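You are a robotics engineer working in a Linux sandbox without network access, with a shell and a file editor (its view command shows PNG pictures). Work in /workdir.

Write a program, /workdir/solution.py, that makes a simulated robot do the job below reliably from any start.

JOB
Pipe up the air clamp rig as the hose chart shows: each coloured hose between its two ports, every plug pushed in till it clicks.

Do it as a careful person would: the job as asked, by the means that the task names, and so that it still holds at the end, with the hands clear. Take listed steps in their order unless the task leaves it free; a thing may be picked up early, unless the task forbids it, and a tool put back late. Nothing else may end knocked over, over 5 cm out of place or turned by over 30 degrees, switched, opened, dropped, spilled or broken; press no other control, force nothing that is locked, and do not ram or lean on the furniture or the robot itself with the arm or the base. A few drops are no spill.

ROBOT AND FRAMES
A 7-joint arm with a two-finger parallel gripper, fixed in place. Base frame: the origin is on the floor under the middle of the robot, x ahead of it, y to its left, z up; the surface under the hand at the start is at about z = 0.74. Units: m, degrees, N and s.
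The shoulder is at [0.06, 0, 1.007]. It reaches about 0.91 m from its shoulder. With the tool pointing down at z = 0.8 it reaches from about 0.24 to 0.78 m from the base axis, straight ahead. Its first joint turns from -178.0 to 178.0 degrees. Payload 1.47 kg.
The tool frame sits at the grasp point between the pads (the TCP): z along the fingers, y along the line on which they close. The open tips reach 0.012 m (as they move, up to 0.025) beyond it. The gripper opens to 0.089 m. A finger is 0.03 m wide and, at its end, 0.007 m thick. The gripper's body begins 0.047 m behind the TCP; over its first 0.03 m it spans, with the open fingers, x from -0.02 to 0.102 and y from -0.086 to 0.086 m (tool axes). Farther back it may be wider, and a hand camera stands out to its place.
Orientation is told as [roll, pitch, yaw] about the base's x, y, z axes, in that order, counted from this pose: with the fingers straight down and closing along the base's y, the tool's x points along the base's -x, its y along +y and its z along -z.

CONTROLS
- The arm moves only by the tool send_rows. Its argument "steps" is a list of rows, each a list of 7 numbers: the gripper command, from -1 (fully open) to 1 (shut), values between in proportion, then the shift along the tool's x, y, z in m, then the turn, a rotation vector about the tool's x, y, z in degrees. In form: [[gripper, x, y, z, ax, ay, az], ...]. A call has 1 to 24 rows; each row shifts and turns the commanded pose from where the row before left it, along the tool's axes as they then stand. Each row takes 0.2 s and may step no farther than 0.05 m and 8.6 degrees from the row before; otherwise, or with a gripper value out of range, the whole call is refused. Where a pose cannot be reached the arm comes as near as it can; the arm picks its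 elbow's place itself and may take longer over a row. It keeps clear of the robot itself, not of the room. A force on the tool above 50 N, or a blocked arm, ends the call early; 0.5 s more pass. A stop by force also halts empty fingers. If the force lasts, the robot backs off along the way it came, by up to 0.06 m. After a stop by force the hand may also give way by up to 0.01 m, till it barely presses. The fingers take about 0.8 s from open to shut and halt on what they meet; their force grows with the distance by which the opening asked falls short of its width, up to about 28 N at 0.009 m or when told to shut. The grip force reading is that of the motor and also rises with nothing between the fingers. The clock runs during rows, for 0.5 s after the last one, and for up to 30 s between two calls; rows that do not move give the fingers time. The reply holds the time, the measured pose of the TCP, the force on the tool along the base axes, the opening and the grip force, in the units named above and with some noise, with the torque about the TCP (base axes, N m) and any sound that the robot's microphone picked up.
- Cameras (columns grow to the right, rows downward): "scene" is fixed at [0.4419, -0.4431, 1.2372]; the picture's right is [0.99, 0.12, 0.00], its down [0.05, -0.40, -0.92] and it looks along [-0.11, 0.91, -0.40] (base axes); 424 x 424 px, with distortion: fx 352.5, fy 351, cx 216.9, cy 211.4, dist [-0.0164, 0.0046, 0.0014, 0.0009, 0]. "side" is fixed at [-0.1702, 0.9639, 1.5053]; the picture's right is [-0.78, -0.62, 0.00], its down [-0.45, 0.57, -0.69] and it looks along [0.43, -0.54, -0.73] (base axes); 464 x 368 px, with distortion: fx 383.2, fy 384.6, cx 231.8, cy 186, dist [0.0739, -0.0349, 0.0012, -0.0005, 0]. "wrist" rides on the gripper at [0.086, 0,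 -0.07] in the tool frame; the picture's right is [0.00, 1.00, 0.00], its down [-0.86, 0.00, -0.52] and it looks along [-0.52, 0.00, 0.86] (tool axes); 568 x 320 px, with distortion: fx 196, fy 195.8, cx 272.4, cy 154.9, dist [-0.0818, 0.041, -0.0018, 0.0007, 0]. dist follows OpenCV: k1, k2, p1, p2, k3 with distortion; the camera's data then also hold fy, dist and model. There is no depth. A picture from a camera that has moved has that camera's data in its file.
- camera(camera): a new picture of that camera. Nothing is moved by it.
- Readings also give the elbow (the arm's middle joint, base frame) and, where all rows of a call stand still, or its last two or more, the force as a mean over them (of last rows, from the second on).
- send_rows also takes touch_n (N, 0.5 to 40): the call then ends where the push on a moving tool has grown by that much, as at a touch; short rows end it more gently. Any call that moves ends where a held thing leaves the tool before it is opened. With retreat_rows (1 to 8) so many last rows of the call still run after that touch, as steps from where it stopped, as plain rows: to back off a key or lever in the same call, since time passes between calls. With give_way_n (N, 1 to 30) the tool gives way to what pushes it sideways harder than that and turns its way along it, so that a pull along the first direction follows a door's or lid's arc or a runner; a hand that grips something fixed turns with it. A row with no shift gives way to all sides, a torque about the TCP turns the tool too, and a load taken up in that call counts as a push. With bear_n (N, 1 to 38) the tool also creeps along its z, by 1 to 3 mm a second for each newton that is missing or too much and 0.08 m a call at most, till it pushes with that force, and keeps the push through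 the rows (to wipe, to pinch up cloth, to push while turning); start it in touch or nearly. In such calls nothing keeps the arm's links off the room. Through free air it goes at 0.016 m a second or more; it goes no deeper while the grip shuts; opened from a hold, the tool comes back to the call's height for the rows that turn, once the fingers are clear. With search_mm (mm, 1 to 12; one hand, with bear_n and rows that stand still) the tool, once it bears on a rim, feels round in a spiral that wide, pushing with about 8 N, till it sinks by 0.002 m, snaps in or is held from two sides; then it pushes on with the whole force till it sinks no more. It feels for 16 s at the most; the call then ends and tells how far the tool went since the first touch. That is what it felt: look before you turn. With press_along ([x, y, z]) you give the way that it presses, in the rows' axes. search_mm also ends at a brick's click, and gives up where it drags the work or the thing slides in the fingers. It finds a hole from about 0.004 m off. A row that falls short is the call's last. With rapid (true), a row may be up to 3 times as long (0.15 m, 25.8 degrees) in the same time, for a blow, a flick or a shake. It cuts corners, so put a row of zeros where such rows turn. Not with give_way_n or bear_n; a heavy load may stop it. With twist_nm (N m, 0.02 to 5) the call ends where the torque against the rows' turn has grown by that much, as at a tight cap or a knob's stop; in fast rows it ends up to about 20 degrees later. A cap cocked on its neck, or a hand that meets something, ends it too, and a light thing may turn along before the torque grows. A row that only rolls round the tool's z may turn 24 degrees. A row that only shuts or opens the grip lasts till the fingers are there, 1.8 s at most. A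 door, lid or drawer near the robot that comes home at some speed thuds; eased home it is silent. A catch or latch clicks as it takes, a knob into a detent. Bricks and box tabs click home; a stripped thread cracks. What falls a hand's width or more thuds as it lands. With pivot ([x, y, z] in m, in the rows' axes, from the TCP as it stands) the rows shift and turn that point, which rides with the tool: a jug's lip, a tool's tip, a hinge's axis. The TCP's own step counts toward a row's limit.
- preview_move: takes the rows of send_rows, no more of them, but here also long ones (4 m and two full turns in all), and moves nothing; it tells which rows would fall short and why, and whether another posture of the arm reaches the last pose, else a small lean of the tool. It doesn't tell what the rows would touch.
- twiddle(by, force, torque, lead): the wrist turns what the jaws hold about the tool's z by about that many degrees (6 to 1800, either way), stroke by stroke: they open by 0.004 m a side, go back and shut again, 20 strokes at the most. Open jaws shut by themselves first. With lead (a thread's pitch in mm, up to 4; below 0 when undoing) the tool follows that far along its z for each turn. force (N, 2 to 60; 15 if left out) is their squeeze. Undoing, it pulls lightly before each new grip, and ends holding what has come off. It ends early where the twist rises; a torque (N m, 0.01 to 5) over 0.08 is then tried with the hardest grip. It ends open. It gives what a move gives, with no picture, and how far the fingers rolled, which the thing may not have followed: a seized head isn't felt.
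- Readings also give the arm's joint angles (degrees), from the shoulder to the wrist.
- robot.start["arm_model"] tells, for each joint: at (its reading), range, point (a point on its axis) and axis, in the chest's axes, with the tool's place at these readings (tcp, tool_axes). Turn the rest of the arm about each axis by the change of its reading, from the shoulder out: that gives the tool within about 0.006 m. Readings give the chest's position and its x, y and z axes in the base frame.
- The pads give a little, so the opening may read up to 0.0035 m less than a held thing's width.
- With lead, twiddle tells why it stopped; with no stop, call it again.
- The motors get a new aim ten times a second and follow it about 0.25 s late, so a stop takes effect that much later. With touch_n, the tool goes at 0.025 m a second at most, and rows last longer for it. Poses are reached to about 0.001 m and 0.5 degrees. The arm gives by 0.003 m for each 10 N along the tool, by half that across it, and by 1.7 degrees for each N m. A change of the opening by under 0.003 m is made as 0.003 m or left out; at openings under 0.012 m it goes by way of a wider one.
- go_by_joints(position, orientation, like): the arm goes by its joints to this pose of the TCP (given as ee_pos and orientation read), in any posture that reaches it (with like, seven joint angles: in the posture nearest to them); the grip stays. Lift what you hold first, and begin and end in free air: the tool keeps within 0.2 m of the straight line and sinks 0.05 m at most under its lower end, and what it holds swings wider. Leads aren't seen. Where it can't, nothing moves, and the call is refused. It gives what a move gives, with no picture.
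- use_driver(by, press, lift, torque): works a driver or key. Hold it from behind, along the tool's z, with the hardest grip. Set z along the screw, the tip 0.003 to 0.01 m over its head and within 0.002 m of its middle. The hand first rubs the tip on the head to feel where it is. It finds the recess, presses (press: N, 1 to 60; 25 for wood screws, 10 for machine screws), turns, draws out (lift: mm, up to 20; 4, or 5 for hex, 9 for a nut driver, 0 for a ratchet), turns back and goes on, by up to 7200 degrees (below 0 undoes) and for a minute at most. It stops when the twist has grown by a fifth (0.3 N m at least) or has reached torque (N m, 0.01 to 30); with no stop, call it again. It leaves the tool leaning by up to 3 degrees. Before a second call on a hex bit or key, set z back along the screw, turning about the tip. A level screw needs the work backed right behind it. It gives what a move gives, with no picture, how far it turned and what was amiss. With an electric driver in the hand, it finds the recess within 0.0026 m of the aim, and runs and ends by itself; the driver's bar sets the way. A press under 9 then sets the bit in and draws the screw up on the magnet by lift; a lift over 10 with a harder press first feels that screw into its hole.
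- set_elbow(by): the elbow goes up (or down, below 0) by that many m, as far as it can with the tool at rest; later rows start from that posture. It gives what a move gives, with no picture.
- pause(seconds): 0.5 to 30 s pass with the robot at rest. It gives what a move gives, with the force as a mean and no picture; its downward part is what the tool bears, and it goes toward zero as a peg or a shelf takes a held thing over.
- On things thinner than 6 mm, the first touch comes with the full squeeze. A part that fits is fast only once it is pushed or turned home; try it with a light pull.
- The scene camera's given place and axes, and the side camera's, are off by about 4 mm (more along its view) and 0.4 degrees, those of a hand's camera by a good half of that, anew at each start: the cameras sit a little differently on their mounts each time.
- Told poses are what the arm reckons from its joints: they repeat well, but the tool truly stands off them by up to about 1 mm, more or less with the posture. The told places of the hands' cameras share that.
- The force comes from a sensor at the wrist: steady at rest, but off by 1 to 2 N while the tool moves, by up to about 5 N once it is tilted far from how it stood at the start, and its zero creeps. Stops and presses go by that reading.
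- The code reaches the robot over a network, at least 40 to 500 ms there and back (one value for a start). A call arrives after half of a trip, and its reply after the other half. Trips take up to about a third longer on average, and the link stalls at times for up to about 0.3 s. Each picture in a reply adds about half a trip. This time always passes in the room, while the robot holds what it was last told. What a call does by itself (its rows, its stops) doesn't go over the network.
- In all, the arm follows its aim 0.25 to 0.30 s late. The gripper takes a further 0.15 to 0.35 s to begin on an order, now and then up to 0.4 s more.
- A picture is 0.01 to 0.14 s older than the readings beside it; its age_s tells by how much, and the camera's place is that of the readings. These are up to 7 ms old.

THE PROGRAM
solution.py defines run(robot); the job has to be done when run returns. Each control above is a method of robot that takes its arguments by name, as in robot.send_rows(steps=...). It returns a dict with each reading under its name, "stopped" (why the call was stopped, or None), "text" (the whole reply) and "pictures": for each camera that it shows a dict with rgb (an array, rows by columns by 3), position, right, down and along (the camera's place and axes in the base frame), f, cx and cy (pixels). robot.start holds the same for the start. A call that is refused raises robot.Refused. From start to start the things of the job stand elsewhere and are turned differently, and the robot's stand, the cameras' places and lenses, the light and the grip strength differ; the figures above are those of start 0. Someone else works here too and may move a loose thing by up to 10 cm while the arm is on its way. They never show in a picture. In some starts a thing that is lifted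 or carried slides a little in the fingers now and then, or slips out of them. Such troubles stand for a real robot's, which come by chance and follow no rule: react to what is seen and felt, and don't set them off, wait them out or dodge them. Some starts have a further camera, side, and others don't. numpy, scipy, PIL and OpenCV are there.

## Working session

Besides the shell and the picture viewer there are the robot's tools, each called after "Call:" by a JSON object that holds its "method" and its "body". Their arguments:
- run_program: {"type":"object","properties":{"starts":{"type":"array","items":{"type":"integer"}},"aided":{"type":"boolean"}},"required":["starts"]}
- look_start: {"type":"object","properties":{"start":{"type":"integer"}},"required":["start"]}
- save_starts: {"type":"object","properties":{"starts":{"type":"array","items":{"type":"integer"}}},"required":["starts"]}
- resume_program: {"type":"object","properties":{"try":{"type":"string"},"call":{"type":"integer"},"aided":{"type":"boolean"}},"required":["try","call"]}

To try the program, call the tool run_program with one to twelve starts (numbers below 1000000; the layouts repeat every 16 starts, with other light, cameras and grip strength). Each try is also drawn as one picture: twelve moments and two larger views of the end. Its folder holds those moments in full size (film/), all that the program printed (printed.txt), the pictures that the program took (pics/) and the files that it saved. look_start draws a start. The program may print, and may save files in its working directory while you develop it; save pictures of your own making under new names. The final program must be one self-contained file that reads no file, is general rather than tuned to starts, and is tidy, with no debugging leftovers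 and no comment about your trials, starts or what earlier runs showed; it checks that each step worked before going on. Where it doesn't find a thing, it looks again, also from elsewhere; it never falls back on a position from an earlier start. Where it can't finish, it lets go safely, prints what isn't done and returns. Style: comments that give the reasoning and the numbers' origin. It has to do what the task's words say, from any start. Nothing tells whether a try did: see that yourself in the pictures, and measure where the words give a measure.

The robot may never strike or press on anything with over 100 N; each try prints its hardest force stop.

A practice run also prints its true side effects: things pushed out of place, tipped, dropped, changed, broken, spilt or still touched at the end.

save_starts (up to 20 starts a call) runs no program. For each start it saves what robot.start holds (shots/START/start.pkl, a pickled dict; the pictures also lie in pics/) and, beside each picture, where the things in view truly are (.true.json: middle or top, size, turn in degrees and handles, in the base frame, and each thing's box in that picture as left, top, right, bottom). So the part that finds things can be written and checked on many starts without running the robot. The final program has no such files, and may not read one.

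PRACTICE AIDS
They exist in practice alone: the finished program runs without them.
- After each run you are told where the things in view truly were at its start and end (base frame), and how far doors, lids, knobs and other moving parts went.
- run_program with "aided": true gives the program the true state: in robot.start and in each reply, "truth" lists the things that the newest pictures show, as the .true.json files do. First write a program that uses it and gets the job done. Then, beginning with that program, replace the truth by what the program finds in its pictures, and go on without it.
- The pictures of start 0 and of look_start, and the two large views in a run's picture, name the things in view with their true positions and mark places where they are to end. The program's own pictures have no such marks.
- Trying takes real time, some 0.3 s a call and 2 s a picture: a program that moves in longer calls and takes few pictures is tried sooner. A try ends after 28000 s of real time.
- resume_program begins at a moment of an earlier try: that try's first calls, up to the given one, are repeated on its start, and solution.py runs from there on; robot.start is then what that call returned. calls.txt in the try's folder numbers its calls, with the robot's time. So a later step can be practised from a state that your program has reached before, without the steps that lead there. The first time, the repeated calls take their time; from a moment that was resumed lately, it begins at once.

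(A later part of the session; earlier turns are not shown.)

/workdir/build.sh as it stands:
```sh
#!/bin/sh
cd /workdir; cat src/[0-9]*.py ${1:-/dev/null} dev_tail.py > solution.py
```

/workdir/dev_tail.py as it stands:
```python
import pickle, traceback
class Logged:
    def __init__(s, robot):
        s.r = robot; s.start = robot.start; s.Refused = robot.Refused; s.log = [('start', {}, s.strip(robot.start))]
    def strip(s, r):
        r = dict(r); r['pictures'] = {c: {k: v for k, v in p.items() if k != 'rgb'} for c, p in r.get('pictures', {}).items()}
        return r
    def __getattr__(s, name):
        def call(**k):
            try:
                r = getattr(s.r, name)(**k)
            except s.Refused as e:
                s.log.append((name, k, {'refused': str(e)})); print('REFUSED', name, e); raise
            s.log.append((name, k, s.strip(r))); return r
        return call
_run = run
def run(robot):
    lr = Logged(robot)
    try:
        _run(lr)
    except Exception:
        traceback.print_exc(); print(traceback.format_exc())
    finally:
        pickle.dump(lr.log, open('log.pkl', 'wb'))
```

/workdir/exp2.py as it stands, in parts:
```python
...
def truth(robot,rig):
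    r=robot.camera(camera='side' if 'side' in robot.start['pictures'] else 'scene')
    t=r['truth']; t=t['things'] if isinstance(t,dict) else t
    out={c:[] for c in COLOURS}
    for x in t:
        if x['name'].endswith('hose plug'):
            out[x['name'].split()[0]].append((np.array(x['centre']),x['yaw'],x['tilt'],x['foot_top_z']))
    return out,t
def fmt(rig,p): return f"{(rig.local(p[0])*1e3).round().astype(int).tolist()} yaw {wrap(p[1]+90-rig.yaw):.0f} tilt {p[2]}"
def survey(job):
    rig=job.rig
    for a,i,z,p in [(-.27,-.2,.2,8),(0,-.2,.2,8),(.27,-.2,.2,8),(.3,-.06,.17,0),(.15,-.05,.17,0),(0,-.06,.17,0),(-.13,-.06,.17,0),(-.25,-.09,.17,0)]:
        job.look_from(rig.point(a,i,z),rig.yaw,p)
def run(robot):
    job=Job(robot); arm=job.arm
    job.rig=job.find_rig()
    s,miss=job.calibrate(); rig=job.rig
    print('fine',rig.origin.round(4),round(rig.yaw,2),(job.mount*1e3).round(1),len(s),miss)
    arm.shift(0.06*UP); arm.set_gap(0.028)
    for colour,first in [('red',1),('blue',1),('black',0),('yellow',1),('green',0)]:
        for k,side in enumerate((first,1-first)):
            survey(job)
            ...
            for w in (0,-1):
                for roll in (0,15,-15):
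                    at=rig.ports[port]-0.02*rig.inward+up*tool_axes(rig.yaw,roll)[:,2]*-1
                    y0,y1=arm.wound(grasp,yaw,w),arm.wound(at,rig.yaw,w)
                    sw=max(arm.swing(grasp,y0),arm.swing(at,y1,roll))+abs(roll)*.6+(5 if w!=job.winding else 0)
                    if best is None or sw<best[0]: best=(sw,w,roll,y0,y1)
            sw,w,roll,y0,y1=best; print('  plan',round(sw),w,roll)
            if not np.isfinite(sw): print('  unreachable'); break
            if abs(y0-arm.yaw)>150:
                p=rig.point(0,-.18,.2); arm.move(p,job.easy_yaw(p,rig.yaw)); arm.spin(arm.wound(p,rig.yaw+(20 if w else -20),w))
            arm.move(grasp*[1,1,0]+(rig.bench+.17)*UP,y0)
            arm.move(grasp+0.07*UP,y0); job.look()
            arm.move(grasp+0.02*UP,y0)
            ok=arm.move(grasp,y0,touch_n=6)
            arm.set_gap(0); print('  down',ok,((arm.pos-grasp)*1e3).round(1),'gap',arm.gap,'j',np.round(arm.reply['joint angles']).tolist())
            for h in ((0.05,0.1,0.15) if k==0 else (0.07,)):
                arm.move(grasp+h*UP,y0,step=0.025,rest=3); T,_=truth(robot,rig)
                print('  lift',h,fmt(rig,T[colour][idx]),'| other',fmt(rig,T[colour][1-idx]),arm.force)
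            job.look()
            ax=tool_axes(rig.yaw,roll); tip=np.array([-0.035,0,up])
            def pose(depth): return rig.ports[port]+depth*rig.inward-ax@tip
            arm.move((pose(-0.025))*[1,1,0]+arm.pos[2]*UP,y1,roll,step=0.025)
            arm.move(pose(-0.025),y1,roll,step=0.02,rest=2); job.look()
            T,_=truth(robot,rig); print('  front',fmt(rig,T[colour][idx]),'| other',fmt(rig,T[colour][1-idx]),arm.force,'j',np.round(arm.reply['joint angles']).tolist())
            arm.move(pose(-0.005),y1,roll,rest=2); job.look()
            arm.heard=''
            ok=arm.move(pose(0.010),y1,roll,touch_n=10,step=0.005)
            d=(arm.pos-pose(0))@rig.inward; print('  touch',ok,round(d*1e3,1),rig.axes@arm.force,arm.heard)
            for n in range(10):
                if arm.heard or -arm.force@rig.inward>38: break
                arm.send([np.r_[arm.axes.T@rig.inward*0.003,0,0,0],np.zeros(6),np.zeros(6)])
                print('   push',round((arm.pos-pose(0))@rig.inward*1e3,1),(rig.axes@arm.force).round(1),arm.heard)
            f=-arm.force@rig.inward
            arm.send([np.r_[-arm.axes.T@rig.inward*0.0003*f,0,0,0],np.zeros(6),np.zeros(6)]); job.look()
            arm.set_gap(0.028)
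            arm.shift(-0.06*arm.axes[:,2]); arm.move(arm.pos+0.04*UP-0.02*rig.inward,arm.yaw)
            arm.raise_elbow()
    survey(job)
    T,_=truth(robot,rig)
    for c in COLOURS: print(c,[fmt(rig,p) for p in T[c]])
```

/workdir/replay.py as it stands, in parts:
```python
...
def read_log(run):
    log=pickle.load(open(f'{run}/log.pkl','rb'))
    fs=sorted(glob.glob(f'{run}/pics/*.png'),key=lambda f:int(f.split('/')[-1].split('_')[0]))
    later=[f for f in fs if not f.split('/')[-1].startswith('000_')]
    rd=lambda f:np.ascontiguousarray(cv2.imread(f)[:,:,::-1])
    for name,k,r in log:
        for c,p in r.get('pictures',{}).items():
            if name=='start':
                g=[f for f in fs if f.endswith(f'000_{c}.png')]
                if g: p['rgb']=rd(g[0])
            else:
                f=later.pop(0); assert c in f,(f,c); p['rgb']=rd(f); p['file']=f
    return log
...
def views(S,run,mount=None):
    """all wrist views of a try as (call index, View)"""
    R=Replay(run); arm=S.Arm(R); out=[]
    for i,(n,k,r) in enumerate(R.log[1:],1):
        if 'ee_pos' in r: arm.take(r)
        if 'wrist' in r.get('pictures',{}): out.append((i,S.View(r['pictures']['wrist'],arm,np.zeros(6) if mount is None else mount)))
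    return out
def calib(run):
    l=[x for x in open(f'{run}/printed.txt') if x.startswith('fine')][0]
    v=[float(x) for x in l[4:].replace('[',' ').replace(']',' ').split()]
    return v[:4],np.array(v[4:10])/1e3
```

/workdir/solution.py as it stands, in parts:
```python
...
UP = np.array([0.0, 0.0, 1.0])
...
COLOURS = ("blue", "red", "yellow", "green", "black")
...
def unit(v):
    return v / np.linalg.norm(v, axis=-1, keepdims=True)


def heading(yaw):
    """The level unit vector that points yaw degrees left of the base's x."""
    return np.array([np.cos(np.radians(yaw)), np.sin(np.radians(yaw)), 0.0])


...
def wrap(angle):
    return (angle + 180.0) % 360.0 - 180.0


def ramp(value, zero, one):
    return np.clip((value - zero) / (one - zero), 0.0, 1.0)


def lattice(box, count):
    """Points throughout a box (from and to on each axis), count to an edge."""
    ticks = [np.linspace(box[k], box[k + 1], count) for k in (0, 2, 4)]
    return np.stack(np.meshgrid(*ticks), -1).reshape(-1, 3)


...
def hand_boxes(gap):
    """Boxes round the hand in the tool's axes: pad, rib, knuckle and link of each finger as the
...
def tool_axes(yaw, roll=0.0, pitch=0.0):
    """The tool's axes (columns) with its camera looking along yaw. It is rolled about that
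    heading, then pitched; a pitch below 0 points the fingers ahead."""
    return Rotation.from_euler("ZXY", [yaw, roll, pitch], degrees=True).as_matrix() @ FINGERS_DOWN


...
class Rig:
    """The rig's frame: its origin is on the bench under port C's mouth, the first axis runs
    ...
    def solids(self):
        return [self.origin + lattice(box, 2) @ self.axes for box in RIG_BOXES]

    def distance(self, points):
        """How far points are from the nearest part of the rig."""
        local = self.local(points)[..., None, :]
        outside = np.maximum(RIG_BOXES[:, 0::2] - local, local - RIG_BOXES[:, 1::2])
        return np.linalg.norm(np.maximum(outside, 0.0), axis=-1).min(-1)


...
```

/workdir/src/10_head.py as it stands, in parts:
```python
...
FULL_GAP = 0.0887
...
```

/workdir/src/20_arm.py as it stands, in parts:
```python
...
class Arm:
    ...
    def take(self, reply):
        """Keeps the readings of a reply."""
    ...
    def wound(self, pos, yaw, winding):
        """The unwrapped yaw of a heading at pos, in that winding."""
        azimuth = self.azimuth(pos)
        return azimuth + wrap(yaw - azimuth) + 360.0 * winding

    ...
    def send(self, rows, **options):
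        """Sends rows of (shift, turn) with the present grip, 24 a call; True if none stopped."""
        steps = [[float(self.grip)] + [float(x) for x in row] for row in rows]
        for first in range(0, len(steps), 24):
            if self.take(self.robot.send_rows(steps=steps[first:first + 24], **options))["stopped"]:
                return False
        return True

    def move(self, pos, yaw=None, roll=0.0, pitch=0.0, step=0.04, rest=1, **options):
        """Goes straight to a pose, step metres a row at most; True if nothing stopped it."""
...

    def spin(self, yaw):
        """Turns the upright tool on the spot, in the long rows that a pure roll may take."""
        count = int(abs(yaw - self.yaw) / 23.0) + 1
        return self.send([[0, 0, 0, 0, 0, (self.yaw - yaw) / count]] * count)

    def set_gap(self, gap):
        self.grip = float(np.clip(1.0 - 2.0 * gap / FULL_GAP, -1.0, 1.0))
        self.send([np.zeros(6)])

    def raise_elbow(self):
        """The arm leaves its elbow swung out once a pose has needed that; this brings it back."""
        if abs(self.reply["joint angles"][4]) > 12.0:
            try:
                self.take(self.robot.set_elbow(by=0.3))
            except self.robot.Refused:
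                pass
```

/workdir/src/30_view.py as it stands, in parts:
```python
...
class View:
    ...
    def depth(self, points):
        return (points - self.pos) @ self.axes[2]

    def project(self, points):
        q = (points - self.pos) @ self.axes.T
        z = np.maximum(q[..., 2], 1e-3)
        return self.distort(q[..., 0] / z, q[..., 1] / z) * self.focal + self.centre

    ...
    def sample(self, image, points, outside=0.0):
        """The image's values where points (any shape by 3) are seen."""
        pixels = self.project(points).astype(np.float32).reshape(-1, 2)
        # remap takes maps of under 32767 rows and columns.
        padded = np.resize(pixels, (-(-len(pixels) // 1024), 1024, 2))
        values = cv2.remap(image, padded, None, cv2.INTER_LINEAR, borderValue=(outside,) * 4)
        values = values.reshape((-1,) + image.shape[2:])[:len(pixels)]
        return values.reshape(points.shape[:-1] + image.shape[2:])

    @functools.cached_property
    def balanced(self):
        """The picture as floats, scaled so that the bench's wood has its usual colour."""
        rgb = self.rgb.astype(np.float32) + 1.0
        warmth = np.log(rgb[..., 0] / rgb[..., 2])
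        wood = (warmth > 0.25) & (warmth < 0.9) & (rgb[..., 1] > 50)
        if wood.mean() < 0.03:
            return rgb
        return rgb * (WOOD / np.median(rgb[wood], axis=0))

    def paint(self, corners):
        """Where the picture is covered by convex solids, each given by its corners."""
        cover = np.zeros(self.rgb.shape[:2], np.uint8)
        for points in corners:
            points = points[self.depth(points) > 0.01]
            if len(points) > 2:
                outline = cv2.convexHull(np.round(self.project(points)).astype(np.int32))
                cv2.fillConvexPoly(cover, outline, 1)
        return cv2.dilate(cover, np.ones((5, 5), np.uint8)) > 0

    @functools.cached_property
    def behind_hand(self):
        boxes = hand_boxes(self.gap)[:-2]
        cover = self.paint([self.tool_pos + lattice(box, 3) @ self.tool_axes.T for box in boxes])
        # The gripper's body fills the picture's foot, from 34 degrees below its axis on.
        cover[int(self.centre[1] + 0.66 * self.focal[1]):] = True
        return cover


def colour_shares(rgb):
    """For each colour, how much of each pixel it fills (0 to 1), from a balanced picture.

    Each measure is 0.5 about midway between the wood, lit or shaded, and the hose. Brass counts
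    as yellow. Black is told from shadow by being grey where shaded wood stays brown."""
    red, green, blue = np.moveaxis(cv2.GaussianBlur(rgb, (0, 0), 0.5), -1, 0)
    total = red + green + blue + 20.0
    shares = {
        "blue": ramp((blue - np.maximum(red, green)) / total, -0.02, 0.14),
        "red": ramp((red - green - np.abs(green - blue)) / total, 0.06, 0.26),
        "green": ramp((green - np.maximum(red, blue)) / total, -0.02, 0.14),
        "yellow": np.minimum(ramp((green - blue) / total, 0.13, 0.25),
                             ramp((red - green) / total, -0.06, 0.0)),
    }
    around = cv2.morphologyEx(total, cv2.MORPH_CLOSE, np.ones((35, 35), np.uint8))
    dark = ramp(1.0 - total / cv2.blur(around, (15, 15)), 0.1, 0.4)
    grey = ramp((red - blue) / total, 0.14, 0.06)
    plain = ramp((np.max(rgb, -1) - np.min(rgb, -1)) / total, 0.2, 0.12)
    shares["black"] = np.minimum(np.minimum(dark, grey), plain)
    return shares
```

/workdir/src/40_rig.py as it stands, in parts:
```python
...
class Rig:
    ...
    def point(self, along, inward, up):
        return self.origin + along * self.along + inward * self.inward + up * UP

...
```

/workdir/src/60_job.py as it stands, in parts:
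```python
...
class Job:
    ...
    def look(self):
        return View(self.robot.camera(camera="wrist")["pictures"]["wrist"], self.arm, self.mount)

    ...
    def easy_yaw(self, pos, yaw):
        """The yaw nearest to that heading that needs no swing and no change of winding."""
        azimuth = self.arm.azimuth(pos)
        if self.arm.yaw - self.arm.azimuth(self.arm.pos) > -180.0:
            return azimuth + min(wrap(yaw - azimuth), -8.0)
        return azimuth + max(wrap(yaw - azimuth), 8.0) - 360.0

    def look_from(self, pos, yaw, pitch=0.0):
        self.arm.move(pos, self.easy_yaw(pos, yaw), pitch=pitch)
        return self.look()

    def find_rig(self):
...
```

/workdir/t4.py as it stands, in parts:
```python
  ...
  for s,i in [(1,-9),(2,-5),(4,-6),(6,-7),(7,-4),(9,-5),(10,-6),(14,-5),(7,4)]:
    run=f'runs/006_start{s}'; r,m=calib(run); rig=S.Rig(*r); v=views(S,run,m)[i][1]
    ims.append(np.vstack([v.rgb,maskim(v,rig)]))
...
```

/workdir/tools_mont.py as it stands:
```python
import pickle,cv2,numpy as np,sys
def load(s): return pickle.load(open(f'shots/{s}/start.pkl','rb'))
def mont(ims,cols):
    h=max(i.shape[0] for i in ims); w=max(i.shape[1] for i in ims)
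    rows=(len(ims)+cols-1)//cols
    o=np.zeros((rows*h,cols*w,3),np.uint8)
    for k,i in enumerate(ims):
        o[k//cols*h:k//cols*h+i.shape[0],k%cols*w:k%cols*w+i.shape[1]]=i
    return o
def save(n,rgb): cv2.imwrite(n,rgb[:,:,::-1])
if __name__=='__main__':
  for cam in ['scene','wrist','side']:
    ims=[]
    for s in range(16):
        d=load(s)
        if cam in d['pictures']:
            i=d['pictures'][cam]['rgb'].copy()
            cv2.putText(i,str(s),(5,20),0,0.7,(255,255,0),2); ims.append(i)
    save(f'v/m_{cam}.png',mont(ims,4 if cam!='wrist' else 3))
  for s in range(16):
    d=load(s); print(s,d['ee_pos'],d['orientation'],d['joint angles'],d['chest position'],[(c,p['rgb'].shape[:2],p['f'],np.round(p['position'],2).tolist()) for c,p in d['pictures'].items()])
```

```bash
cd /workdir
python - <<'EOF'
import re
s=open('src/30_view.py').read()
old=s[s.index("    @functools.cached_property\n    def behind_hand"):s.index("def colour_shares")]
new='''    @functools.cached_property
    def behind_hand(self):
        boxes = hand_boxes(self.gap)[:-2]
        cover = self.paint([self.tool_pos + lattice(box, 3) @ self.tool_axes.T for box in boxes])
        # The outer links and the body fill the picture's foot, from 26 degrees below its axis.
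        cover[int(self.centre[1] + 0.48 * self.focal[1]):] = True
        return cover

    @functools.cached_property
    def shares(self):
        return colour_shares(self.balanced)

    @functools.cache
    def outline(self, colour):
        """Each pixel's distance from the edge of that colour, in pixels; above 0 inside it."""
        inside = cv2.resize(self.shares[colour], None, fx=3, fy=3) > 0.5
        within, without = (cv2.distanceTransform(side.astype(np.uint8), cv2.DIST_L2, 5)
                           for side in (inside, ~inside))
        return np.clip(within - without - inside + 0.5, -60, 60)[1::3, 1::3] / 3

    @functools.cache
    def unclear(self, colour, rig):
        """1 where that colour could be hidden: by the hand or another hose, or, if it is black,
        by being in front of the rig's black parts."""
        others = [share for name, share in self.shares.items()
                  if name != colour and (name, colour) != ("yellow", "black")]
        hidden = (np.max(others, 0) > 0.5) & (self.shares[colour] < 0.5)
        hidden = cv2.dilate(hidden.astype(np.uint8), np.ones((3, 3), np.uint8)) > 0
        if colour == "black":
            hidden |= self.paint(rig.solids())
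        return (hidden | self.behind_hand).astype(np.float32)


'''
s=s.replace(old,new)
s=s.replace('''    shares["black"] = np.minimum(np.minimum(dark, grey), plain)
''','''    # Where blue or green blurs into the wood, the mixture is grey as well.
    fringe = cv2.dilate(np.maximum(shares["blue"], shares["green"]), np.ones((5, 5), np.uint8))
    shares["black"] = np.min([dark, grey, plain, ramp(fringe, 0.7, 0.4)], 0)
''')
open('src/30_view.py','w').write(s)
EOF
cat > src/50_hoses.py <<'EOF'
# -------------------------------------------------------------------------------- the hoses

CELL = 0.003
SLEEVE_RADIUS, TUBE_RADIUS = 0.0075, 0.003
# Along a plug from its sleeve's middle: the sleeve's half length, the nut's front, the tip.
SLEEVE_HALF, NUT_FRONT, TIP = 0.0095, 0.0165, 0.0305


class Plug:
    """A plug by its sleeve's middle, its heading and how far its tip rises (degrees)."""

    def __init__(self, colour, pos, yaw, rise=0.0):
        self.colour, self.pos, self.yaw, self.rise = colour, np.array(pos), yaw, rise
        self.axis = heading(yaw) * np.cos(np.radians(rise)) + UP * np.sin(np.radians(rise))

    def contour(self, view):
        """Points where the view should see the plug's colour end: the flanks of sleeve, taper
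        and tube, and the near half of the front rim, which on a yellow plug is the nut's."""
        across = unit(np.cross(self.axis, view.pos - self.pos))
        near = np.cross(across, self.axis)
        at = 0.001 * np.array([7, 3.5, 0, -3.5, -7, -14, -21, -27])[:, None]
        radius = 0.001 * np.array([7.5] * 5 + [5, 3, 3])[:, None]
        front, rim = (NUT_FRONT, 0.0065) if self.colour == "yellow" else (SLEEVE_HALF, 0.0075)
        turn = np.radians([-40, -20, 0, 20, 40])[:, None]
        return self.pos + np.vstack([
            at * self.axis + radius * across, at * self.axis - radius * across,
            front * self.axis + rim * (np.cos(turn) * near + np.sin(turn) * across)])

    def misses(self, views):
        """How far, in pixels, each contour point lies inside the colour; views by points."""
        return np.array([view.sample_few(view.outline(self.colour), self.contour(view))
                         for view in views])

    def shown(self, views, rig):
        return np.array([view.sample_few(view.unclear(self.colour, rig), self.contour(view), 1.0)
                         for view in views]) < 0.5

    def brass(self, views):
        """How clearly the best view shows brass where the nut should be."""
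        nut = self.pos + 0.0135 * self.axis + 0.003 * lattice((-1, 1) * 3, 3)
        return max(np.sort(view.sample_few(view.shares["yellow"], nut))[-9:].mean()
                   for view in views)

    def fitted(self, views, rig):
        """The plug whose contour best meets the colour's edges, and the share that meets them.
        A sixth unknown takes up how much blur swells the colour."""
        x = np.r_[self.pos, self.yaw, self.rise, 0.0]
        scale = np.r_[[0.001] * 3, 3.0, 3.0, 0.5]

        def plug(x):
            return Plug(self.colour, x[:3], x[3], x[4])

        def misses(step):
            y = x + step * scale
            return np.r_[(plug(y).misses(views) - y[5])[shown], y[4] / 20.0, y[5] / 0.3]

        for softness in (1.5, 0.6):
            shown = plug(x).shown(views, rig)
            x = x + scale * least_squares(misses, np.zeros(6), loss="cauchy", f_scale=softness,
                                          max_nfev=20, ftol=1e-3).x
        met = np.abs(misses(np.zeros(6))[:-2]) < 1.0
        # Under two views' worth of points can't place a plug, so the lack counts as missed.
        return plug(x), met.sum() / max(len(met), 1.5 * shown.shape[1])


def carve(views, rig, box):
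    """For each colour, the cells of a box (rig frame) that two views or more show in that colour
    and next to none shows as bare."""
    ticks = [np.arange(box[k], box[k + 1], CELL) for k in (0, 2, 4)]
    local = np.stack(np.meshgrid(*ticks, indexing="ij"), -1).reshape(-1, 3)
    cells = (rig.origin + local @ rig.axes).astype(np.float32)
    votes = np.zeros((len(cells), 2 * len(COLOURS)), np.float32)
    for view in views:
        layers = [view.shares[c] * (1 - view.unclear(c, rig)) for c in COLOURS]
        layers += [1 - view.unclear(c, rig) for c in COLOURS]
        layers.append(view.paint(rig.solids()).astype(np.float32))
        col, row = np.round(view.project(cells)).astype(int).T
        inside = np.flatnonzero((col >= 0) & (col < view.rgb.shape[1]) & (row >= 0)
                                & (row < view.rgb.shape[0]))
        seen = np.stack(layers, -1)[row[inside], col[inside]]
        # The rig hides only what lies beyond the plane of its mouths.
        hidden = (seen[:, -1] > 0) & (local[inside, 1] > 0)
        votes[inside] += seen[:, :-1] * ~hidden[:, None]
    clouds = {}
    for k, colour in enumerate(COLOURS):
        coloured, clear = votes[:, k], votes[:, k + len(COLOURS)]
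        cloud = cells[(coloured > 1.5) & (coloured > 0.7 * clear)]
        clouds[colour] = cloud[rig.distance(cloud) > CELL].astype(float)
    return clouds


def find_plugs(colour, cloud, views, rig):
    """The plugs of a colour: where its cloud is thicker than a tube and a plug's contour fits."""
    radii = np.array([np.where(view.sample(view.unclear(colour, rig), cloud, 1.0) < 0.5,
                               view.sample(view.outline(colour), cloud) * view.depth(cloud)
                               / view.focal[0], np.nan) for view in views])
    radius = np.ma.median(np.ma.masked_invalid(radii), axis=0).filled(0.0)
    found = []
    for _ in range(8):
        if not len(cloud) or radius.max() < 0.0042:
            break
        spot = cloud[radius.argmax()]
        radius[np.linalg.norm(cloud - spot, axis=1) < 0.022] = 0.0
        near = [view for view in views if np.linalg.norm(view.pos - spot) < 0.36]
        guesses = [Plug(colour, spot, yaw) for yaw in range(0, 360, 15)]
        guess = max(guesses, key=lambda g: np.sum(ramp(np.abs(g.misses(near)), 3.0, 0.0)))
        plug, met = guess.fitted(near, rig)
        found.append((plug, met, plug.brass(near)))
    return found


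EOF
python - <<'EOF'
s=open('/workdir/src/30_view.py').read()
s=s.replace('''    @functools.cached_property
    def balanced(self):''','''    def sample_few(self, image, points, outside=-20.0):
        """The same without remap's steps of 1/32 pixel, which would upset a fit."""
        return ndimage.map_coordinates(image, self.project(points).T[::-1], order=1, cval=outside)

    @functools.cached_property
    def balanced(self):''')
open('/workdir/src/30_view.py','w').write(s)
EOF
./build.sh exp3.py
cat > t5.py <<'EOF'
import solution as S,sys,time,json
from replay import *
from tools_mont import *
COL={'blue':(0,80,255),'red':(255,0,0),'yellow':(255,255,0),'green':(0,220,0),'black':(255,255,255)}
def truth_plugs(things):
    out=[]
    for x in things:
        if x['name'].endswith('hose plug'):
            y=x['yaw']+90
            if abs(S.wrap(y-45))>90: y+=180
            out.append(S.Plug(x['name'].split()[0],np.array(x['centre'])-0.0075*S.heading(y),y,x['tilt']-90))
    return out
def topview(rig,clouds,plugs=(),tr=(),sc=900):
    W,H=int(1.15*sc),int(.56*sc); im=np.zeros((H,W,3),np.uint8)
    px=lambda l:(int((l[0]+.55)*sc),int((.13-l[1])*sc))
    for b in S.RIG_BOXES: cv2.rectangle(im,px((b[0],b[2])),px((b[1],b[3])),(90,90,90),1)
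    pts=[(l[2],l,c) for c,cl in clouds.items() for l in rig.local(cl)]
    for z,l,c in sorted(pts,key=lambda t:t[0]):
        k=min(1,.45+z/.06); cv2.circle(im,px(l),1,tuple(int(v*k) for v in COL[c]),-1)
    for p in plugs: cv2.arrowedLine(im,px(rig.local(p.pos)),px(rig.local(p.pos+.04*p.axis)),(255,0,255),2)
    for p in tr: cv2.circle(im,px(rig.local(p.pos)),11,(0,255,255),1)
    return im
def report(rig,vs,tr):
    t=time.time(); clouds=S.carve(vs,rig,(-.52,.58,-.40,.11,.003,.07)); t1=time.time(); pl=[]
    for c in S.COLOURS:
        for p,met,br in S.find_plugs(c,clouds[c],vs,rig):
            q=min((q for q in tr if q.colour==c),key=lambda q:np.linalg.norm(q.pos-p.pos))
            e=(rig.axes@(p.pos-q.pos)*1e3).round(1)
            good=np.linalg.norm(e)<3 and abs(S.wrap(p.yaw-q.yaw))<6
            if not good or met<.7 or br<.5: print('  ',c,(rig.local(p.pos)*1e3).round(),'err',e,round(S.wrap(p.yaw-q.yaw)),round(p.rise),'met %.2f brass %.2f'%(met,br),'' if good else 'BAD')
            if met>.6: pl.append(p)
    print('  n',len(pl),'times %.1f %.1f'%(t1-t,time.time()-t1))
    return topview(rig,clouds,pl,tr,720)
if __name__=='__main__':
  ims=[]
  for s in [1,2,4,6,7,9,10]:
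    run=f'runs/006_start{s}'; r,m=calib(run); rig=S.Rig(*r); vs=[v for _,v in views(S,run,m)[-9:]]
    tr=truth_plugs(json.load(open(f'shots/{s}/pics/000_wrist.true.json'))['things'])
    print(s); ims.append(report(rig,vs,tr))
  run='runs/007_start14'; r,m=calib(run); rig=S.Rig(*r); vs=[v for _,v in views(S,run,m)[-8:]]
  log=pickle.load(open(run+'/log.pkl','rb')); T=log[-1][2]['truth']; T=T['things'] if isinstance(T,dict) else T
  print(14); ims.append(report(rig,vs,truth_plugs(T)))
  save('v/a.png',mont(ims,2))
EOF
python t5.py
```

```text
1
   blue [-357.  -49.    3.] err [-2.2  2.4 -5.3] 7 -1 met 0.66 brass 0.56 BAD
   blue [-345.  -61.   18.] err [10.3 -9.3  9.8] -16 0 met 0.31 brass 0.36 BAD
   red [ -49. -240.   68.] err [ 42.6 -17.3  60.2] -111 1 met 0.17 brass 0.76 BAD
   yellow [-76. -58.   6.] err [ 2.1 -8.4 -1.7] 171 -3 met 0.57 brass 0.99 BAD
   yellow [ 17. -43.   6.] err [ 4.1 -9.1 -2.4] -176 -1 met 0.45 brass 0.98 BAD
   green [194. -73.  17.] err [ -3.2 -14.2   8.9] -7 0 met 0.22 brass 0.09 BAD
   black [-514. -118.   69.] err [-762.6   55.9   60.8] -73 0 met 0.29 brass 0.00 BAD
   black [-517.  -70.   66.] err [-765.6  103.9   58. ] 62 0 met 0.22 brass 0.00 BAD
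   black [-517.  -94.   67.] err [-765.7   79.7   58.6] -74 -1 met 0.22 brass 0.00 BAD
   black [-520.  -40.   68.] err [-768.3  133.9   59.5] 138 -1 met 0.10 brass 0.00 BAD
   black [ 325. -226.   11.] err [-0.9 -3.5  2.8] -17 -1 met 0.53 brass 0.69 BAD
  n 7 times 4.0 1.9
2
   blue [-334.  -10.    9.] err [ 2.9 -3.6  1.9] -3 1 met 0.91 brass 0.00 BAD
   blue [-411.  -61.    7.] err [-0.4 -1.8  0.2] 0 0 met 1.00 brass 0.01 
   blue [-319.  -22.   20.] err [ 17.6 -15.8  13.3] -5 1 met 0.33 brass 0.00 BAD
   blue [-397.  -70.   20.] err [ 13.5 -11.2  13. ] -144 5 met 0.21 brass 0.00 BAD
   red [-235.  -29.    4.] err [-2.1  1.4 -2.9] 4 -1 met 0.57 brass 0.41 BAD
   red [-142.  -19.    7.] err [-1.2 -1.1 -0.3] -1 1 met 1.00 brass 0.48 
   red [-227.  -47.   15.] err [  5.9 -16.4   8. ] -173 1 met 0.31 brass 0.00 BAD
   yellow [ 83. -60.   5.] err [-1.2  4.5 -1.6] 0 -1 met 0.72 brass 1.00 BAD
   yellow [ 201. -205.    4.] err [  35.9 -162.7   -3.3] 167 0 met 0.36 brass 0.53 BAD
   green [ 175. -305.    4.] err [ -49.2 -168.2   -2.9] 151 2 met 0.25 brass 0.00 BAD
   green [ 194. -148.   27.] err [-30.4 -11.2  19.9] 117 0 met 0.19 brass 0.98 BAD
   black [301. -84.   7.] err [ 0.  -1.6  0.4] -2 -1 met 0.98 brass 0.38 
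   black [-520.  -49.   66.] err [-712.2   58.3   57.9] -178 0 met 0.19 brass 0.00 BAD
   black [ 193. -114.   10.] err [ 0.8 -7.   1.9] 1 2 met 0.53 brass 0.05 BAD
  n 8 times 3.0 2.1
4
   blue [-258.  -54.    7.] err [ 1.1 -0.3  0.1] 0 0 met 1.00 brass 0.33 
   blue [-182.   -3.    7.] err [ 1.5 -0.6  0.2] 0 0 met 1.00 brass 0.36 
   black [-519.  -35.   66.] err [-776.1   87.6   59.5] -4 0 met 0.19 brass 0.00 BAD
   black [332. -73.   9.] err [ 0.6 -3.2  2.4] -2 -3 met 0.95 brass 0.58 BAD
  n 10 times 2.8 1.9
6
   blue [-301.  -33.    7.] err [ 0.4 -0.7 -0.8] -1 3 met 1.00 brass 0.15 
   blue [-391.  -22.    8.] err [ 1.  -3.   0.8] 7 -4 met 0.73 brass 0.00 BAD
   blue [183. -10.  53.] err [483.9  22.   46.2] -81 2 met 0.36 brass 0.00 BAD
   yellow [ 29. -37.   6.] err [ 2.5 -2.2 -1.3] -2 0 met 0.59 brass 1.00 BAD
   yellow [-50. -85.   6.] err [ 1.8 -1.7 -1.6] -1 -4 met 0.68 brass 1.00 
   green [104. -79.   8.] err [-0.9 -7.   0.1] 177 -1 met 0.54 brass 0.02 BAD
   green [182. -85.   6.] err [-0.8 -6.8 -1.2] 170 -3 met 0.58 brass 0.03 BAD
   black [-520. -112.   66.] err [-775.1   85.4   59.1] -144 2 met 0.35 brass 0.00 BAD
   black [-520.  -73.   64.] err [-776.   124.2   57.2] 126 1 met 0.16 brass 0.00 BAD
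   black [ 341. -160.    6.] err [ 2.  -1.8 -1.5] 2 1 met 0.92 brass 0.66 BAD
   black [ 257. -202.    9.] err [ 1.8 -5.1  1.3] -175 -1 met 0.63 brass 0.00 BAD
   black [-520.  -46.   64.] err [-775.3  151.2   57. ] 127 -2 met 0.22 brass 0.00 BAD
  n 7 times 3.2 1.7
7
   blue [182. -12.  56.] err [353.6 198.8  49. ] -98 1 met 0.40 brass 0.01 BAD
   yellow [  20. -148.    3.] err [ 1.1 -0.2 -3.4] 1 -3 met 0.65 brass 1.00 BAD
   black [-517. -118.   69.] err [-680.1   24.8   61.1] -84 0 met 0.32 brass 0.00 BAD
   black [-520.  -38.   69.] err [-683.   105.1   60.7] 6 -1 met 0.16 brass 0.00 BAD
   black [-516.  -94.   69.] err [-679.7   48.4   61.5] -97 0 met 0.21 brass 0.00 BAD
   black [-517.  -67.   69.] err [-680.3   75.8   61.3] 141 0 met 0.13 brass 0.00 BAD
   black [ 167. -142.    9.] err [4.  1.  1.1] -9 1 met 0.55 brass 0.95 BAD
  n 8 times 2.9 2.2
9
   blue [-260. -165.    3.] err [-3.4 -0.4 -2.9] 3 -2 met 0.76 brass 0.64 BAD
   blue [-244. -166.   18.] err [13.1 -1.  12. ] -13 0 met 0.45 brass 0.74 BAD
   blue [-227. -168.   33.] err [30.  -3.1 26.5] 8 -10 met 0.33 brass 0.58 BAD
   blue [-208. -169.   49.] err [48.6 -4.  42.6] -15 -2 met 0.19 brass 0.68 BAD
   blue [-187. -169.   65.] err [70.1 -4.8 59.3] -27 1 met 0.14 brass 0.57 BAD
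   blue [-250. -193.    6.] err [  7.1 -28.4  -0.1] -104 0 met 0.17 brass 0.00 BAD
   blue [-241. -235.    3.] err [ 16.  -70.4  -3.1] -104 0 met 0.22 brass 0.00 BAD
   red [  -7. -187.    6.] err [ 0.7 -5.1 -0.3] -176 -1 met 0.72 brass 0.00 BAD
   red [ -92. -175.   22.] err [ 7.9  0.  16. ] 2 -3 met 0.52 brass 0.87 BAD
   red [  -7. -184.   31.] err [ 0.2 -2.5 24.4] -177 -3 met 0.27 brass 0.00 BAD
   yellow [176. -46.  18.] err [-10.6 -10.3  11.8] 0 1 met 0.55 brass 1.00 BAD
   yellow [ 172. -202.    2.] err [ -14.3 -166.1   -3.7] 169 1 met 0.23 brass 0.25 BAD
   yellow [148. -58.  48.] err [-38.5 -22.7  41.6] 123 0 met 0.13 brass 0.85 BAD
   green [108. -56.  31.] err [-14.8 -15.   24.6] 0 -2 met 0.42 brass 1.00 BAD
   green [ 36. -88.  23.] err [-3.1 -8.3 17.1] 0 -1 met 0.51 brass 0.57 BAD
   black [303.  20.  18.] err [-13.3 -15.4  11.9] 106 1 met 0.41 brass 0.00 BAD
   black [325.  34.   2.] err [ 8.7 -0.8 -3.6] -10 -2 met 0.35 brass 0.01 BAD
   black [240. -22.  60.] err [-76.7 -57.6  53.4] 107 0 met 0.25 brass 0.00 BAD
  n 7 times 3.2 2.9
10
   blue [-382. -173.   23.] err [10.3 -9.4 15. ] 0 4 met 0.26 brass 0.13 BAD
   red [-157. -312.    6.] err [ -77.9 -161.6   -2.3] -69 0 met 0.22 brass 0.00 BAD
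   yellow [  89. -145.    3.] err [ 2.8  2.7 -5.3] -12 0 met 0.29 brass 1.00 BAD
   green [298. -13.   4.] err [ 2.7  0.3 -4. ] -4 -2 met 0.86 brass 0.54 BAD
   green [284. -28.  20.] err [-10.4 -15.3  11.4] 154 3 met 0.42 brass 0.03 BAD
   black [ 337. -196.    4.] err [ 0.9 -0.3 -4.5] 1 3 met 0.67 brass 0.84 BAD
   black [-520.  -46.   65.] err [-781.4   90.3   55.7] -131 -1 met 0.22 brass 0.00 BAD
   black [ 323. -201.   18.] err [-12.9  -5.9  10. ] 5 -2 met 0.27 brass 0.21 BAD
  n 9 times 2.5 2.4
14
   blue [-385. -337.   12.] err [ -92.7 -141.7    4.4] -58 -1 met 0.29 brass 0.00 BAD
   blue [-370. -150.    8.] err [ 1.7 -0.4  0.6] 2 -4 met 1.00 brass 0.31 
   blue [-421. -337.    6.] err [-129.4 -141.6   -1.9] -15 0 met 0.29 brass 0.00 BAD
   blue [-361. -322.   19.] err [ -69.5 -126.6   10.9] -30 0 met 0.32 brass 0.00 BAD
   blue [-214.  -14.   59.] err [ 77.4 181.9  51.5] -166 -1 met 0.42 brass 0.00 BAD
   red [-183.  -68.    6.] err [ 0.6 -0.5 -2. ] -1 0 met 1.00 brass 0.50 
   red [-274.  -81.    7.] err [ 1.1 -1.  -0.6] -1 1 met 1.00 brass 0.47 
   red [-170.  -80.   20.] err [ 14.3 -12.4  12.3] -23 -1 met 0.19 brass 0.00 BAD
   yellow [245. -20.  43.] err [ 1.4 -2.7 -2.8] -2 0 met 0.78 brass 1.00 BAD
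   yellow [ 52. -39.   4.] err [ 4.7 -1.1 -5.4] 0 0 met 0.71 brass 1.00 BAD
   yellow [258.  -4.  30.] err [ 14.7  12.6 -15.5] 167 -2 met 0.24 brass 1.00 BAD
   yellow [232. -34.  57.] err [-10.8 -17.3  11. ] 29 -1 met 0.23 brass 1.00 BAD
   yellow [ 64. -49.  22.] err [ 17.3 -11.2  11.9] -14 -2 met 0.23 brass 1.00 BAD
   green [187.  -4.  31.] err [  8.3  13.4 -15.1] -77 -3 met 0.16 brass 0.03 BADTraceback (most recent call last):
  File "/workdir/t5.py", line 42, in <module>
    print(14); ims.append(report(rig,vs,truth_plugs(T)))
                          ~~~~~~^^^^^^^^^^^^^^^^^^^^^^^
  File "/workdir/t5.py", line 26, in report
    for p,met,br in S.find_plugs(c,clouds[c],vs,rig):
                    ~~~~~~~~~~~~^^^^^^^^^^^^^^^^^^^^
  File "/workdir/solution.py", line 563, in find_plugs
    plug, met = guess.fitted(near, rig)
                ~~~~~~~~~~~~^^^^^^^^^^^
  File "/workdir/solution.py", line 519, in fitted
    return plug(x), met.sum() / max(len(met), 1.5 * shown.shape[1])
                                                    ~~~~~~~~~~~^^^
IndexError: tuple index out of range
```

View /workdir/v/a.png

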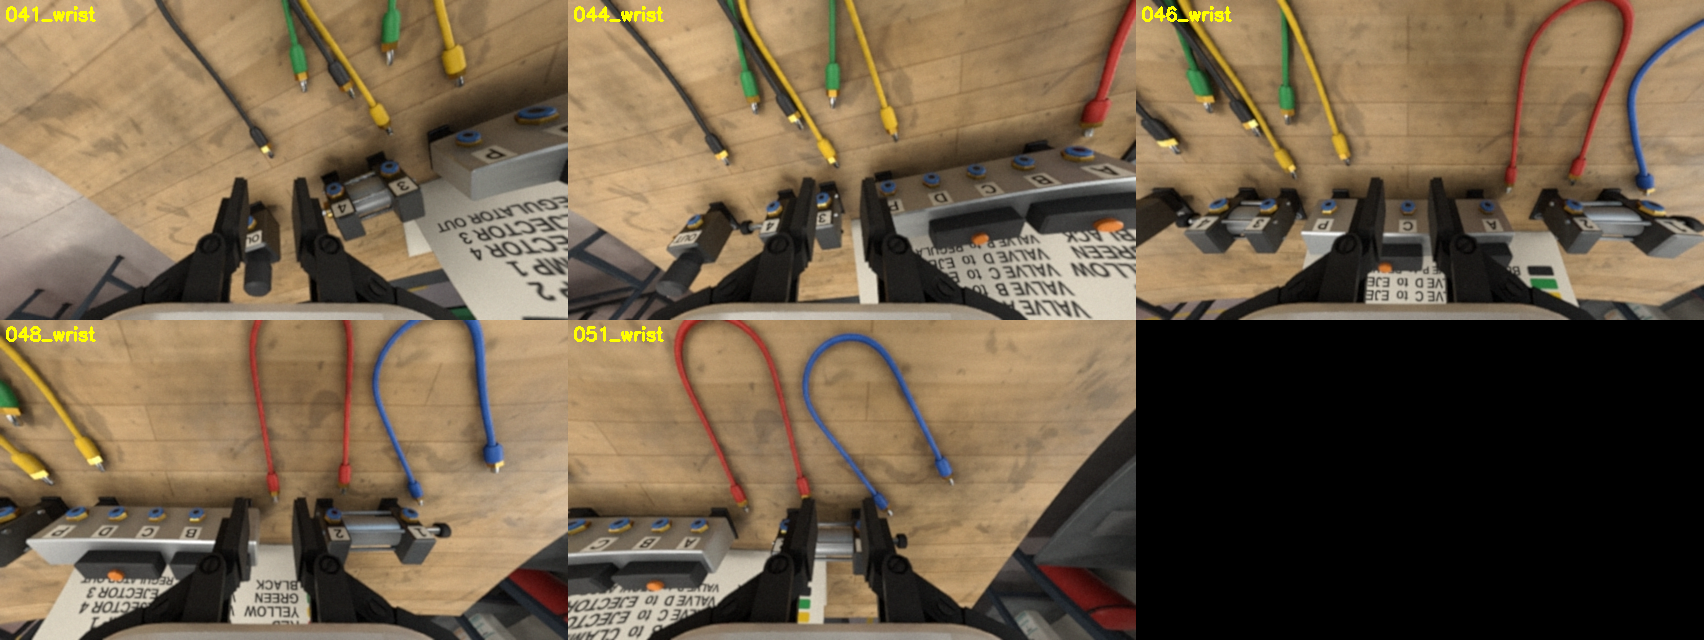

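```bash
cd /workdir && python - <<'EOF'
s=open('src/30_view.py').read()
s=s.replace("return ndimage.map_coordinates(image, self.project(points).T[::-1], order=1, cval=outside)",
"return ndimage.map_coordinates(image, self.project(points).T[::-1], float, 1, cval=outside)")
open('src/30_view.py','w').write(s)
s=open('src/20_arm.py').read()
s=s[:s.index("    def spin(self, yaw):")]+'''    def set_gap(self, gap):
        self.grip = float(np.clip(1.0 - 2.0 * gap / FULL_GAP, -1.0, 1.0))
        self.send([np.zeros(6)])

    def straighten(self, yaw):
        """Turns the hand, in free air, upright and to that yaw, with the elbow upright too. Rows
        keep whatever swing the elbow has, and a large one runs joint 1 into its stop."""
        azimuth = self.azimuth(self.pos)
        like = [azimuth, 20.0, 0.0, 100.0, 0.0, 65.0, np.clip(azimuth - yaw - 180.0, -172, 172)]
        try:
            self.take(self.robot.go_by_joints(position=self.pos.tolist(), like=like,
                                              orientation=[0.0, 0.0, float(wrap(yaw))]))
        except self.robot.Refused:
            self.move(self.pos, yaw)


'''
open('src/20_arm.py','w').write(s)
s=open('src/60_job.py').read()
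s=s.replace('''    def look_from(self, pos, yaw, pitch=0.0):
        self.arm.move(pos, self.easy_yaw(pos, yaw), pitch=pitch)
        return self.look()
''','''    def travel(self, pos, yaw, pitch=0.0):
        """Goes to a place in free air, facing as near to yaw as is easy."""
        if abs(self.arm.reply["joint angles"][4]) > 8.0:
            self.arm.straighten(self.easy_yaw(self.arm.pos, self.arm.yaw))
        self.arm.move(pos, self.easy_yaw(pos, yaw), pitch=pitch)

    def look_from(self, pos, yaw, pitch=0.0):
        self.travel(pos, yaw, pitch)
        return self.look()
''')
open('src/60_job.py','w').write(s)
s=open('exp2.py').read()
s=s[:s.index("def survey")]+'''def survey(job):
    rig=job.rig
    st=[(u,-.16,.17) for u in (-.32,-.16,0,.16,.32)]+[(u,-.05,.15) for u in (.36,.22,.07,-.08,-.24)]
    k=int(np.argmin([np.linalg.norm(rig.point(*x)-job.arm.pos) for x in st]))
    for x in st[k:]+st[:k]: job.look_from(rig.point(*x),rig.yaw)
    print('survey',len(job.robot.log)-1)
'''+s[s.index("def run(robot)"):]
s=s.replace('''            if abs(y0-arm.yaw)>150:
                p=rig.point(0,-.18,.2); arm.move(p,job.easy_yaw(p,rig.yaw)); arm.spin(arm.wound(p,rig.yaw+(20 if w else -20),w))
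''','''            if w!=job.winding:
                p=rig.point(0,-.12,.2); job.travel(p,rig.yaw); arm.straighten(arm.wound(p,rig.yaw+(25 if w else -25),w))
''')
s=s.replace('''            arm.move(grasp+0.07*UP,y0); job.look()
''','''            side=np.cross(heading(yaw),UP)
            for off in (0.04*side+0.085*UP-0.02*heading(yaw),-0.04*side+0.085*UP-0.02*heading(yaw),0.065*UP):
                arm.move(grasp+off,y0); job.look()
            print('close',len(job.robot.log)-1,colour,idx)
''').replace("for h in ((0.05,0.1,0.15) if k==0 else (0.07,)):","for h in (0.06,):")
s=s.replace('''            ok=arm.move(pose(0.010),y1,roll,touch_n=10,step=0.005)
            d=(arm.pos-pose(0))@rig.inward; print('  touch',ok,round(d*1e3,1),rig.axes@arm.force,arm.heard)
            for n in range(10):
                if arm.heard or -arm.force@rig.inward>38: break
                arm.send([np.r_[arm.axes.T@rig.inward*0.003,0,0,0],np.zeros(6),np.zeros(6)])
                print('   push',round((arm.pos-pose(0))@rig.inward*1e3,1),(rig.axes@arm.force).round(1),arm.heard)
''','''            tare=arm.force; log=[]
            for n in range(14):
                f=arm.force-tare; push=-f@rig.inward; d=(arm.pos-pose(0))@rig.inward
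                if arm.heard or push>40 or (push>11 and d<0.005): break
                step=rig.inward*(0.008 if n==0 else 0.003)+0.0002*(f+push*rig.inward)
                arm.send([np.r_[arm.axes.T@step,0,0,0],np.zeros(6),np.zeros(6)])
                log.append(f"{(arm.pos-pose(0))@rig.inward*1e3:.1f}:{(rig.axes@(arm.force-tare)).round().astype(int).tolist()}")
            print('  push',' '.join(log),arm.heard)
''').replace("            arm.raise_elbow()\n","").replace("arm.pos+0.04*UP-0.02*rig.inward","arm.pos+0.04*UP-0.03*rig.inward")
open('exp2.py','w').write(s)
EOF
./build.sh exp2.py; sed -i 's/    run=.runs\/007_start14.*//; s/^  log=pickle.load(open(run.*//; s/^  print(14).*//; s/^  run=.runs\/007_start14.*//' t5.py; sed -i 's/\[1,2,4,6,7,9,10\]/[1,2,4,6,7,10]/' t5.py; python t5.py
```

```text
1
   red [ -54. -237.   63.] err [ 37.7 -14.5  55. ] -99 -8 met 0.30 brass 0.71 BAD
   yellow [-76. -54.   7.] err [ 1.5 -3.9 -1.1] 177 5 met 0.65 brass 1.00 BAD
   yellow [ 16. -40.   5.] err [ 2.5 -6.7 -3.2] -177 3 met 0.51 brass 1.00 BAD
   black [-518. -114.   66.] err [-766.5   60.    58.3] -77 -3 met 0.38 brass 0.00 BAD
   black [-4660.  1791. -2614.] err [-4908.4  1965.  -2622. ] 38 0 met 0.67 brass 0.00 BAD
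   black [-509.  -98.   78.] err [-757.6   75.8   69.4] -74 12 met 0.33 brass 0.00 BAD
   black [-528.  -32.   58.] err [-776.4  142.4   50. ] 97 -26 met 0.44 brass 0.00 BAD
  n 12 times 2.3 1.8
2
   blue [-337.   -7.    7.] err [-0.1 -1.  -0.2] 0 1 met 1.00 brass 0.00 
   blue [-411.  -61.    7.] err [-0.4 -1.8  0.3] 0 -1 met 1.00 brass 0.01 
   blue [-328.  -14.   17.] err [ 9.2 -8.1  9.9] 1 -1 met 0.68 brass 0.00 BAD
   blue [-406.  -62.   13.] err [ 5.  -3.   6.2] -145 28 met 0.49 brass 0.00 BAD
   red [-233.  -31.    7.] err [-0.6 -0.8 -0.2] 0 1 met 1.00 brass 0.41 
   red [-142.  -19.    7.] err [-1.1 -1.1 -0.2] -1 1 met 1.00 brass 0.48 
   red [-232.  -38.    6.] err [ 0.4 -8.1 -0.7] 179 -6 met 0.59 brass 0.00 BAD
   yellow [ 203. -179.    3.] err [  38.5 -136.2   -3.5] -171 2 met 0.69 brass 0.92 BAD
   green [ 192. -292.  -14.] err [ -32.4 -155.1  -20.4] 178 -36 met 0.47 brass 0.01 BAD
   green [ 222. -144.    6.] err [-2.2 -7.6 -0.6] 176 -4 met 0.59 brass 0.01 BAD
   black [301. -83.   8.] err [-0.4 -1.4  0.7] 0 2 met 1.00 brass 0.39 
   black [-519.  -43.   67.] err [-710.7   63.7   58.7] 172 -6 met 0.25 brass 0.00 BAD
  n 12 times 2.9 1.7
4
   blue [-258.  -54.    7.] err [ 1.1 -0.2  0.2] 0 0 met 1.00 brass 0.34 
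   blue [-182.   -3.    7.] err [ 1.5 -0.5  0.3] 0 0 met 1.00 brass 0.37 
   black [-525.  -37.   62.] err [-782.2   84.7   55.2] 26 -28 met 0.35 brass 0.00 BAD
   black [334. -72.   7.] err [ 2.4 -2.  -0. ] -2 -3 met 0.98 brass 0.57 BAD
  n 10 times 3.1 1.4
6
   blue [-301.  -33.    7.] err [ 0.5 -1.1 -0.8] 0 0 met 1.00 brass 0.14 
   blue [-392.  -19.    6.] err [ 0.4 -0.5 -0.9] 1 -1 met 1.00 brass 0.12 
   blue [187.   2.  43.] err [488.1  33.6  35.9] -106 27 met 0.54 brass 0.00 BAD
   yellow [ 28. -37.   7.] err [ 1.8 -2.4 -0.4] 0 0 met 0.71 brass 1.00 BAD
   yellow [-50. -86.   6.] err [ 1.8 -2.2 -1. ] -1 -2 met 0.74 brass 1.00 BAD
   green [105. -77.   8.] err [-0.6 -5.5 -0.4] 179 -11 met 0.63 brass 0.02 BAD
   green [182. -86.   6.] err [-0.5 -7.6 -1. ] -177 -3 met 0.55 brass 0.02 BAD
   black [-493. -112.   88.] err [-748.7   84.5   80.8] -141 11 met 0.44 brass 0.00 BAD
   black [-692.    7.  -47.] err [-947.7  204.1  -54.4] 115 -16 met 0.35 brass 0.00 BAD
   black [ 341. -160.    6.] err [ 2.5 -1.7 -1.7] -2 -2 met 0.97 brass 0.64 BAD
   black [ 258. -202.    7.] err [ 2.4 -4.9 -0.6] -180 -10 met 0.68 brass 0.00 BAD
   black [-518.  -46.   65.] err [-773.4  151.1   58.1] 106 -17 met 0.25 brass 0.00 BAD
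  n 9 times 3.0 1.5
7
   blue [185.  -7.  53.] err [356.7 203.9  46.7] -133 42 met 0.57 brass 0.20 BAD
   black [-616.  -47.  -11.] err [-779.1   96.2  -18.8] -87 -10 met 0.40 brass 0.00 BAD
   black [-609.   12.   11.] err [-772.2  155.3    2.8] 80 -30 met 0.44 brass 0.00 BAD
   black [-503.  -95.   84.] err [-666.1   47.7   75.8] -98 13 met 0.36 brass 0.00 BAD
   black [-516.  -67.   69.] err [-679.3   75.6   61.6] 133 -10 met 0.13 brass 0.00 BAD
   black [ 165. -145.    8.] err [ 1.5 -1.7  0.5] -6 -1 met 0.76 brass 0.95 BAD
  n 9 times 3.0 1.7
10
   red [-151. -312.   -2.] err [ -72.5 -161.3  -10.4] -64 9 met 0.29 brass 0.00 BAD
   green [296. -18.   7.] err [ 0.8 -4.9 -1.1] -158 -30 met 0.76 brass 0.04 BAD
   black [-518.  -44.   66.] err [-779.6   92.1   56.8] -132 -2 met 0.29 brass 0.00 BAD
  n 13 times 2.1 1.6
```

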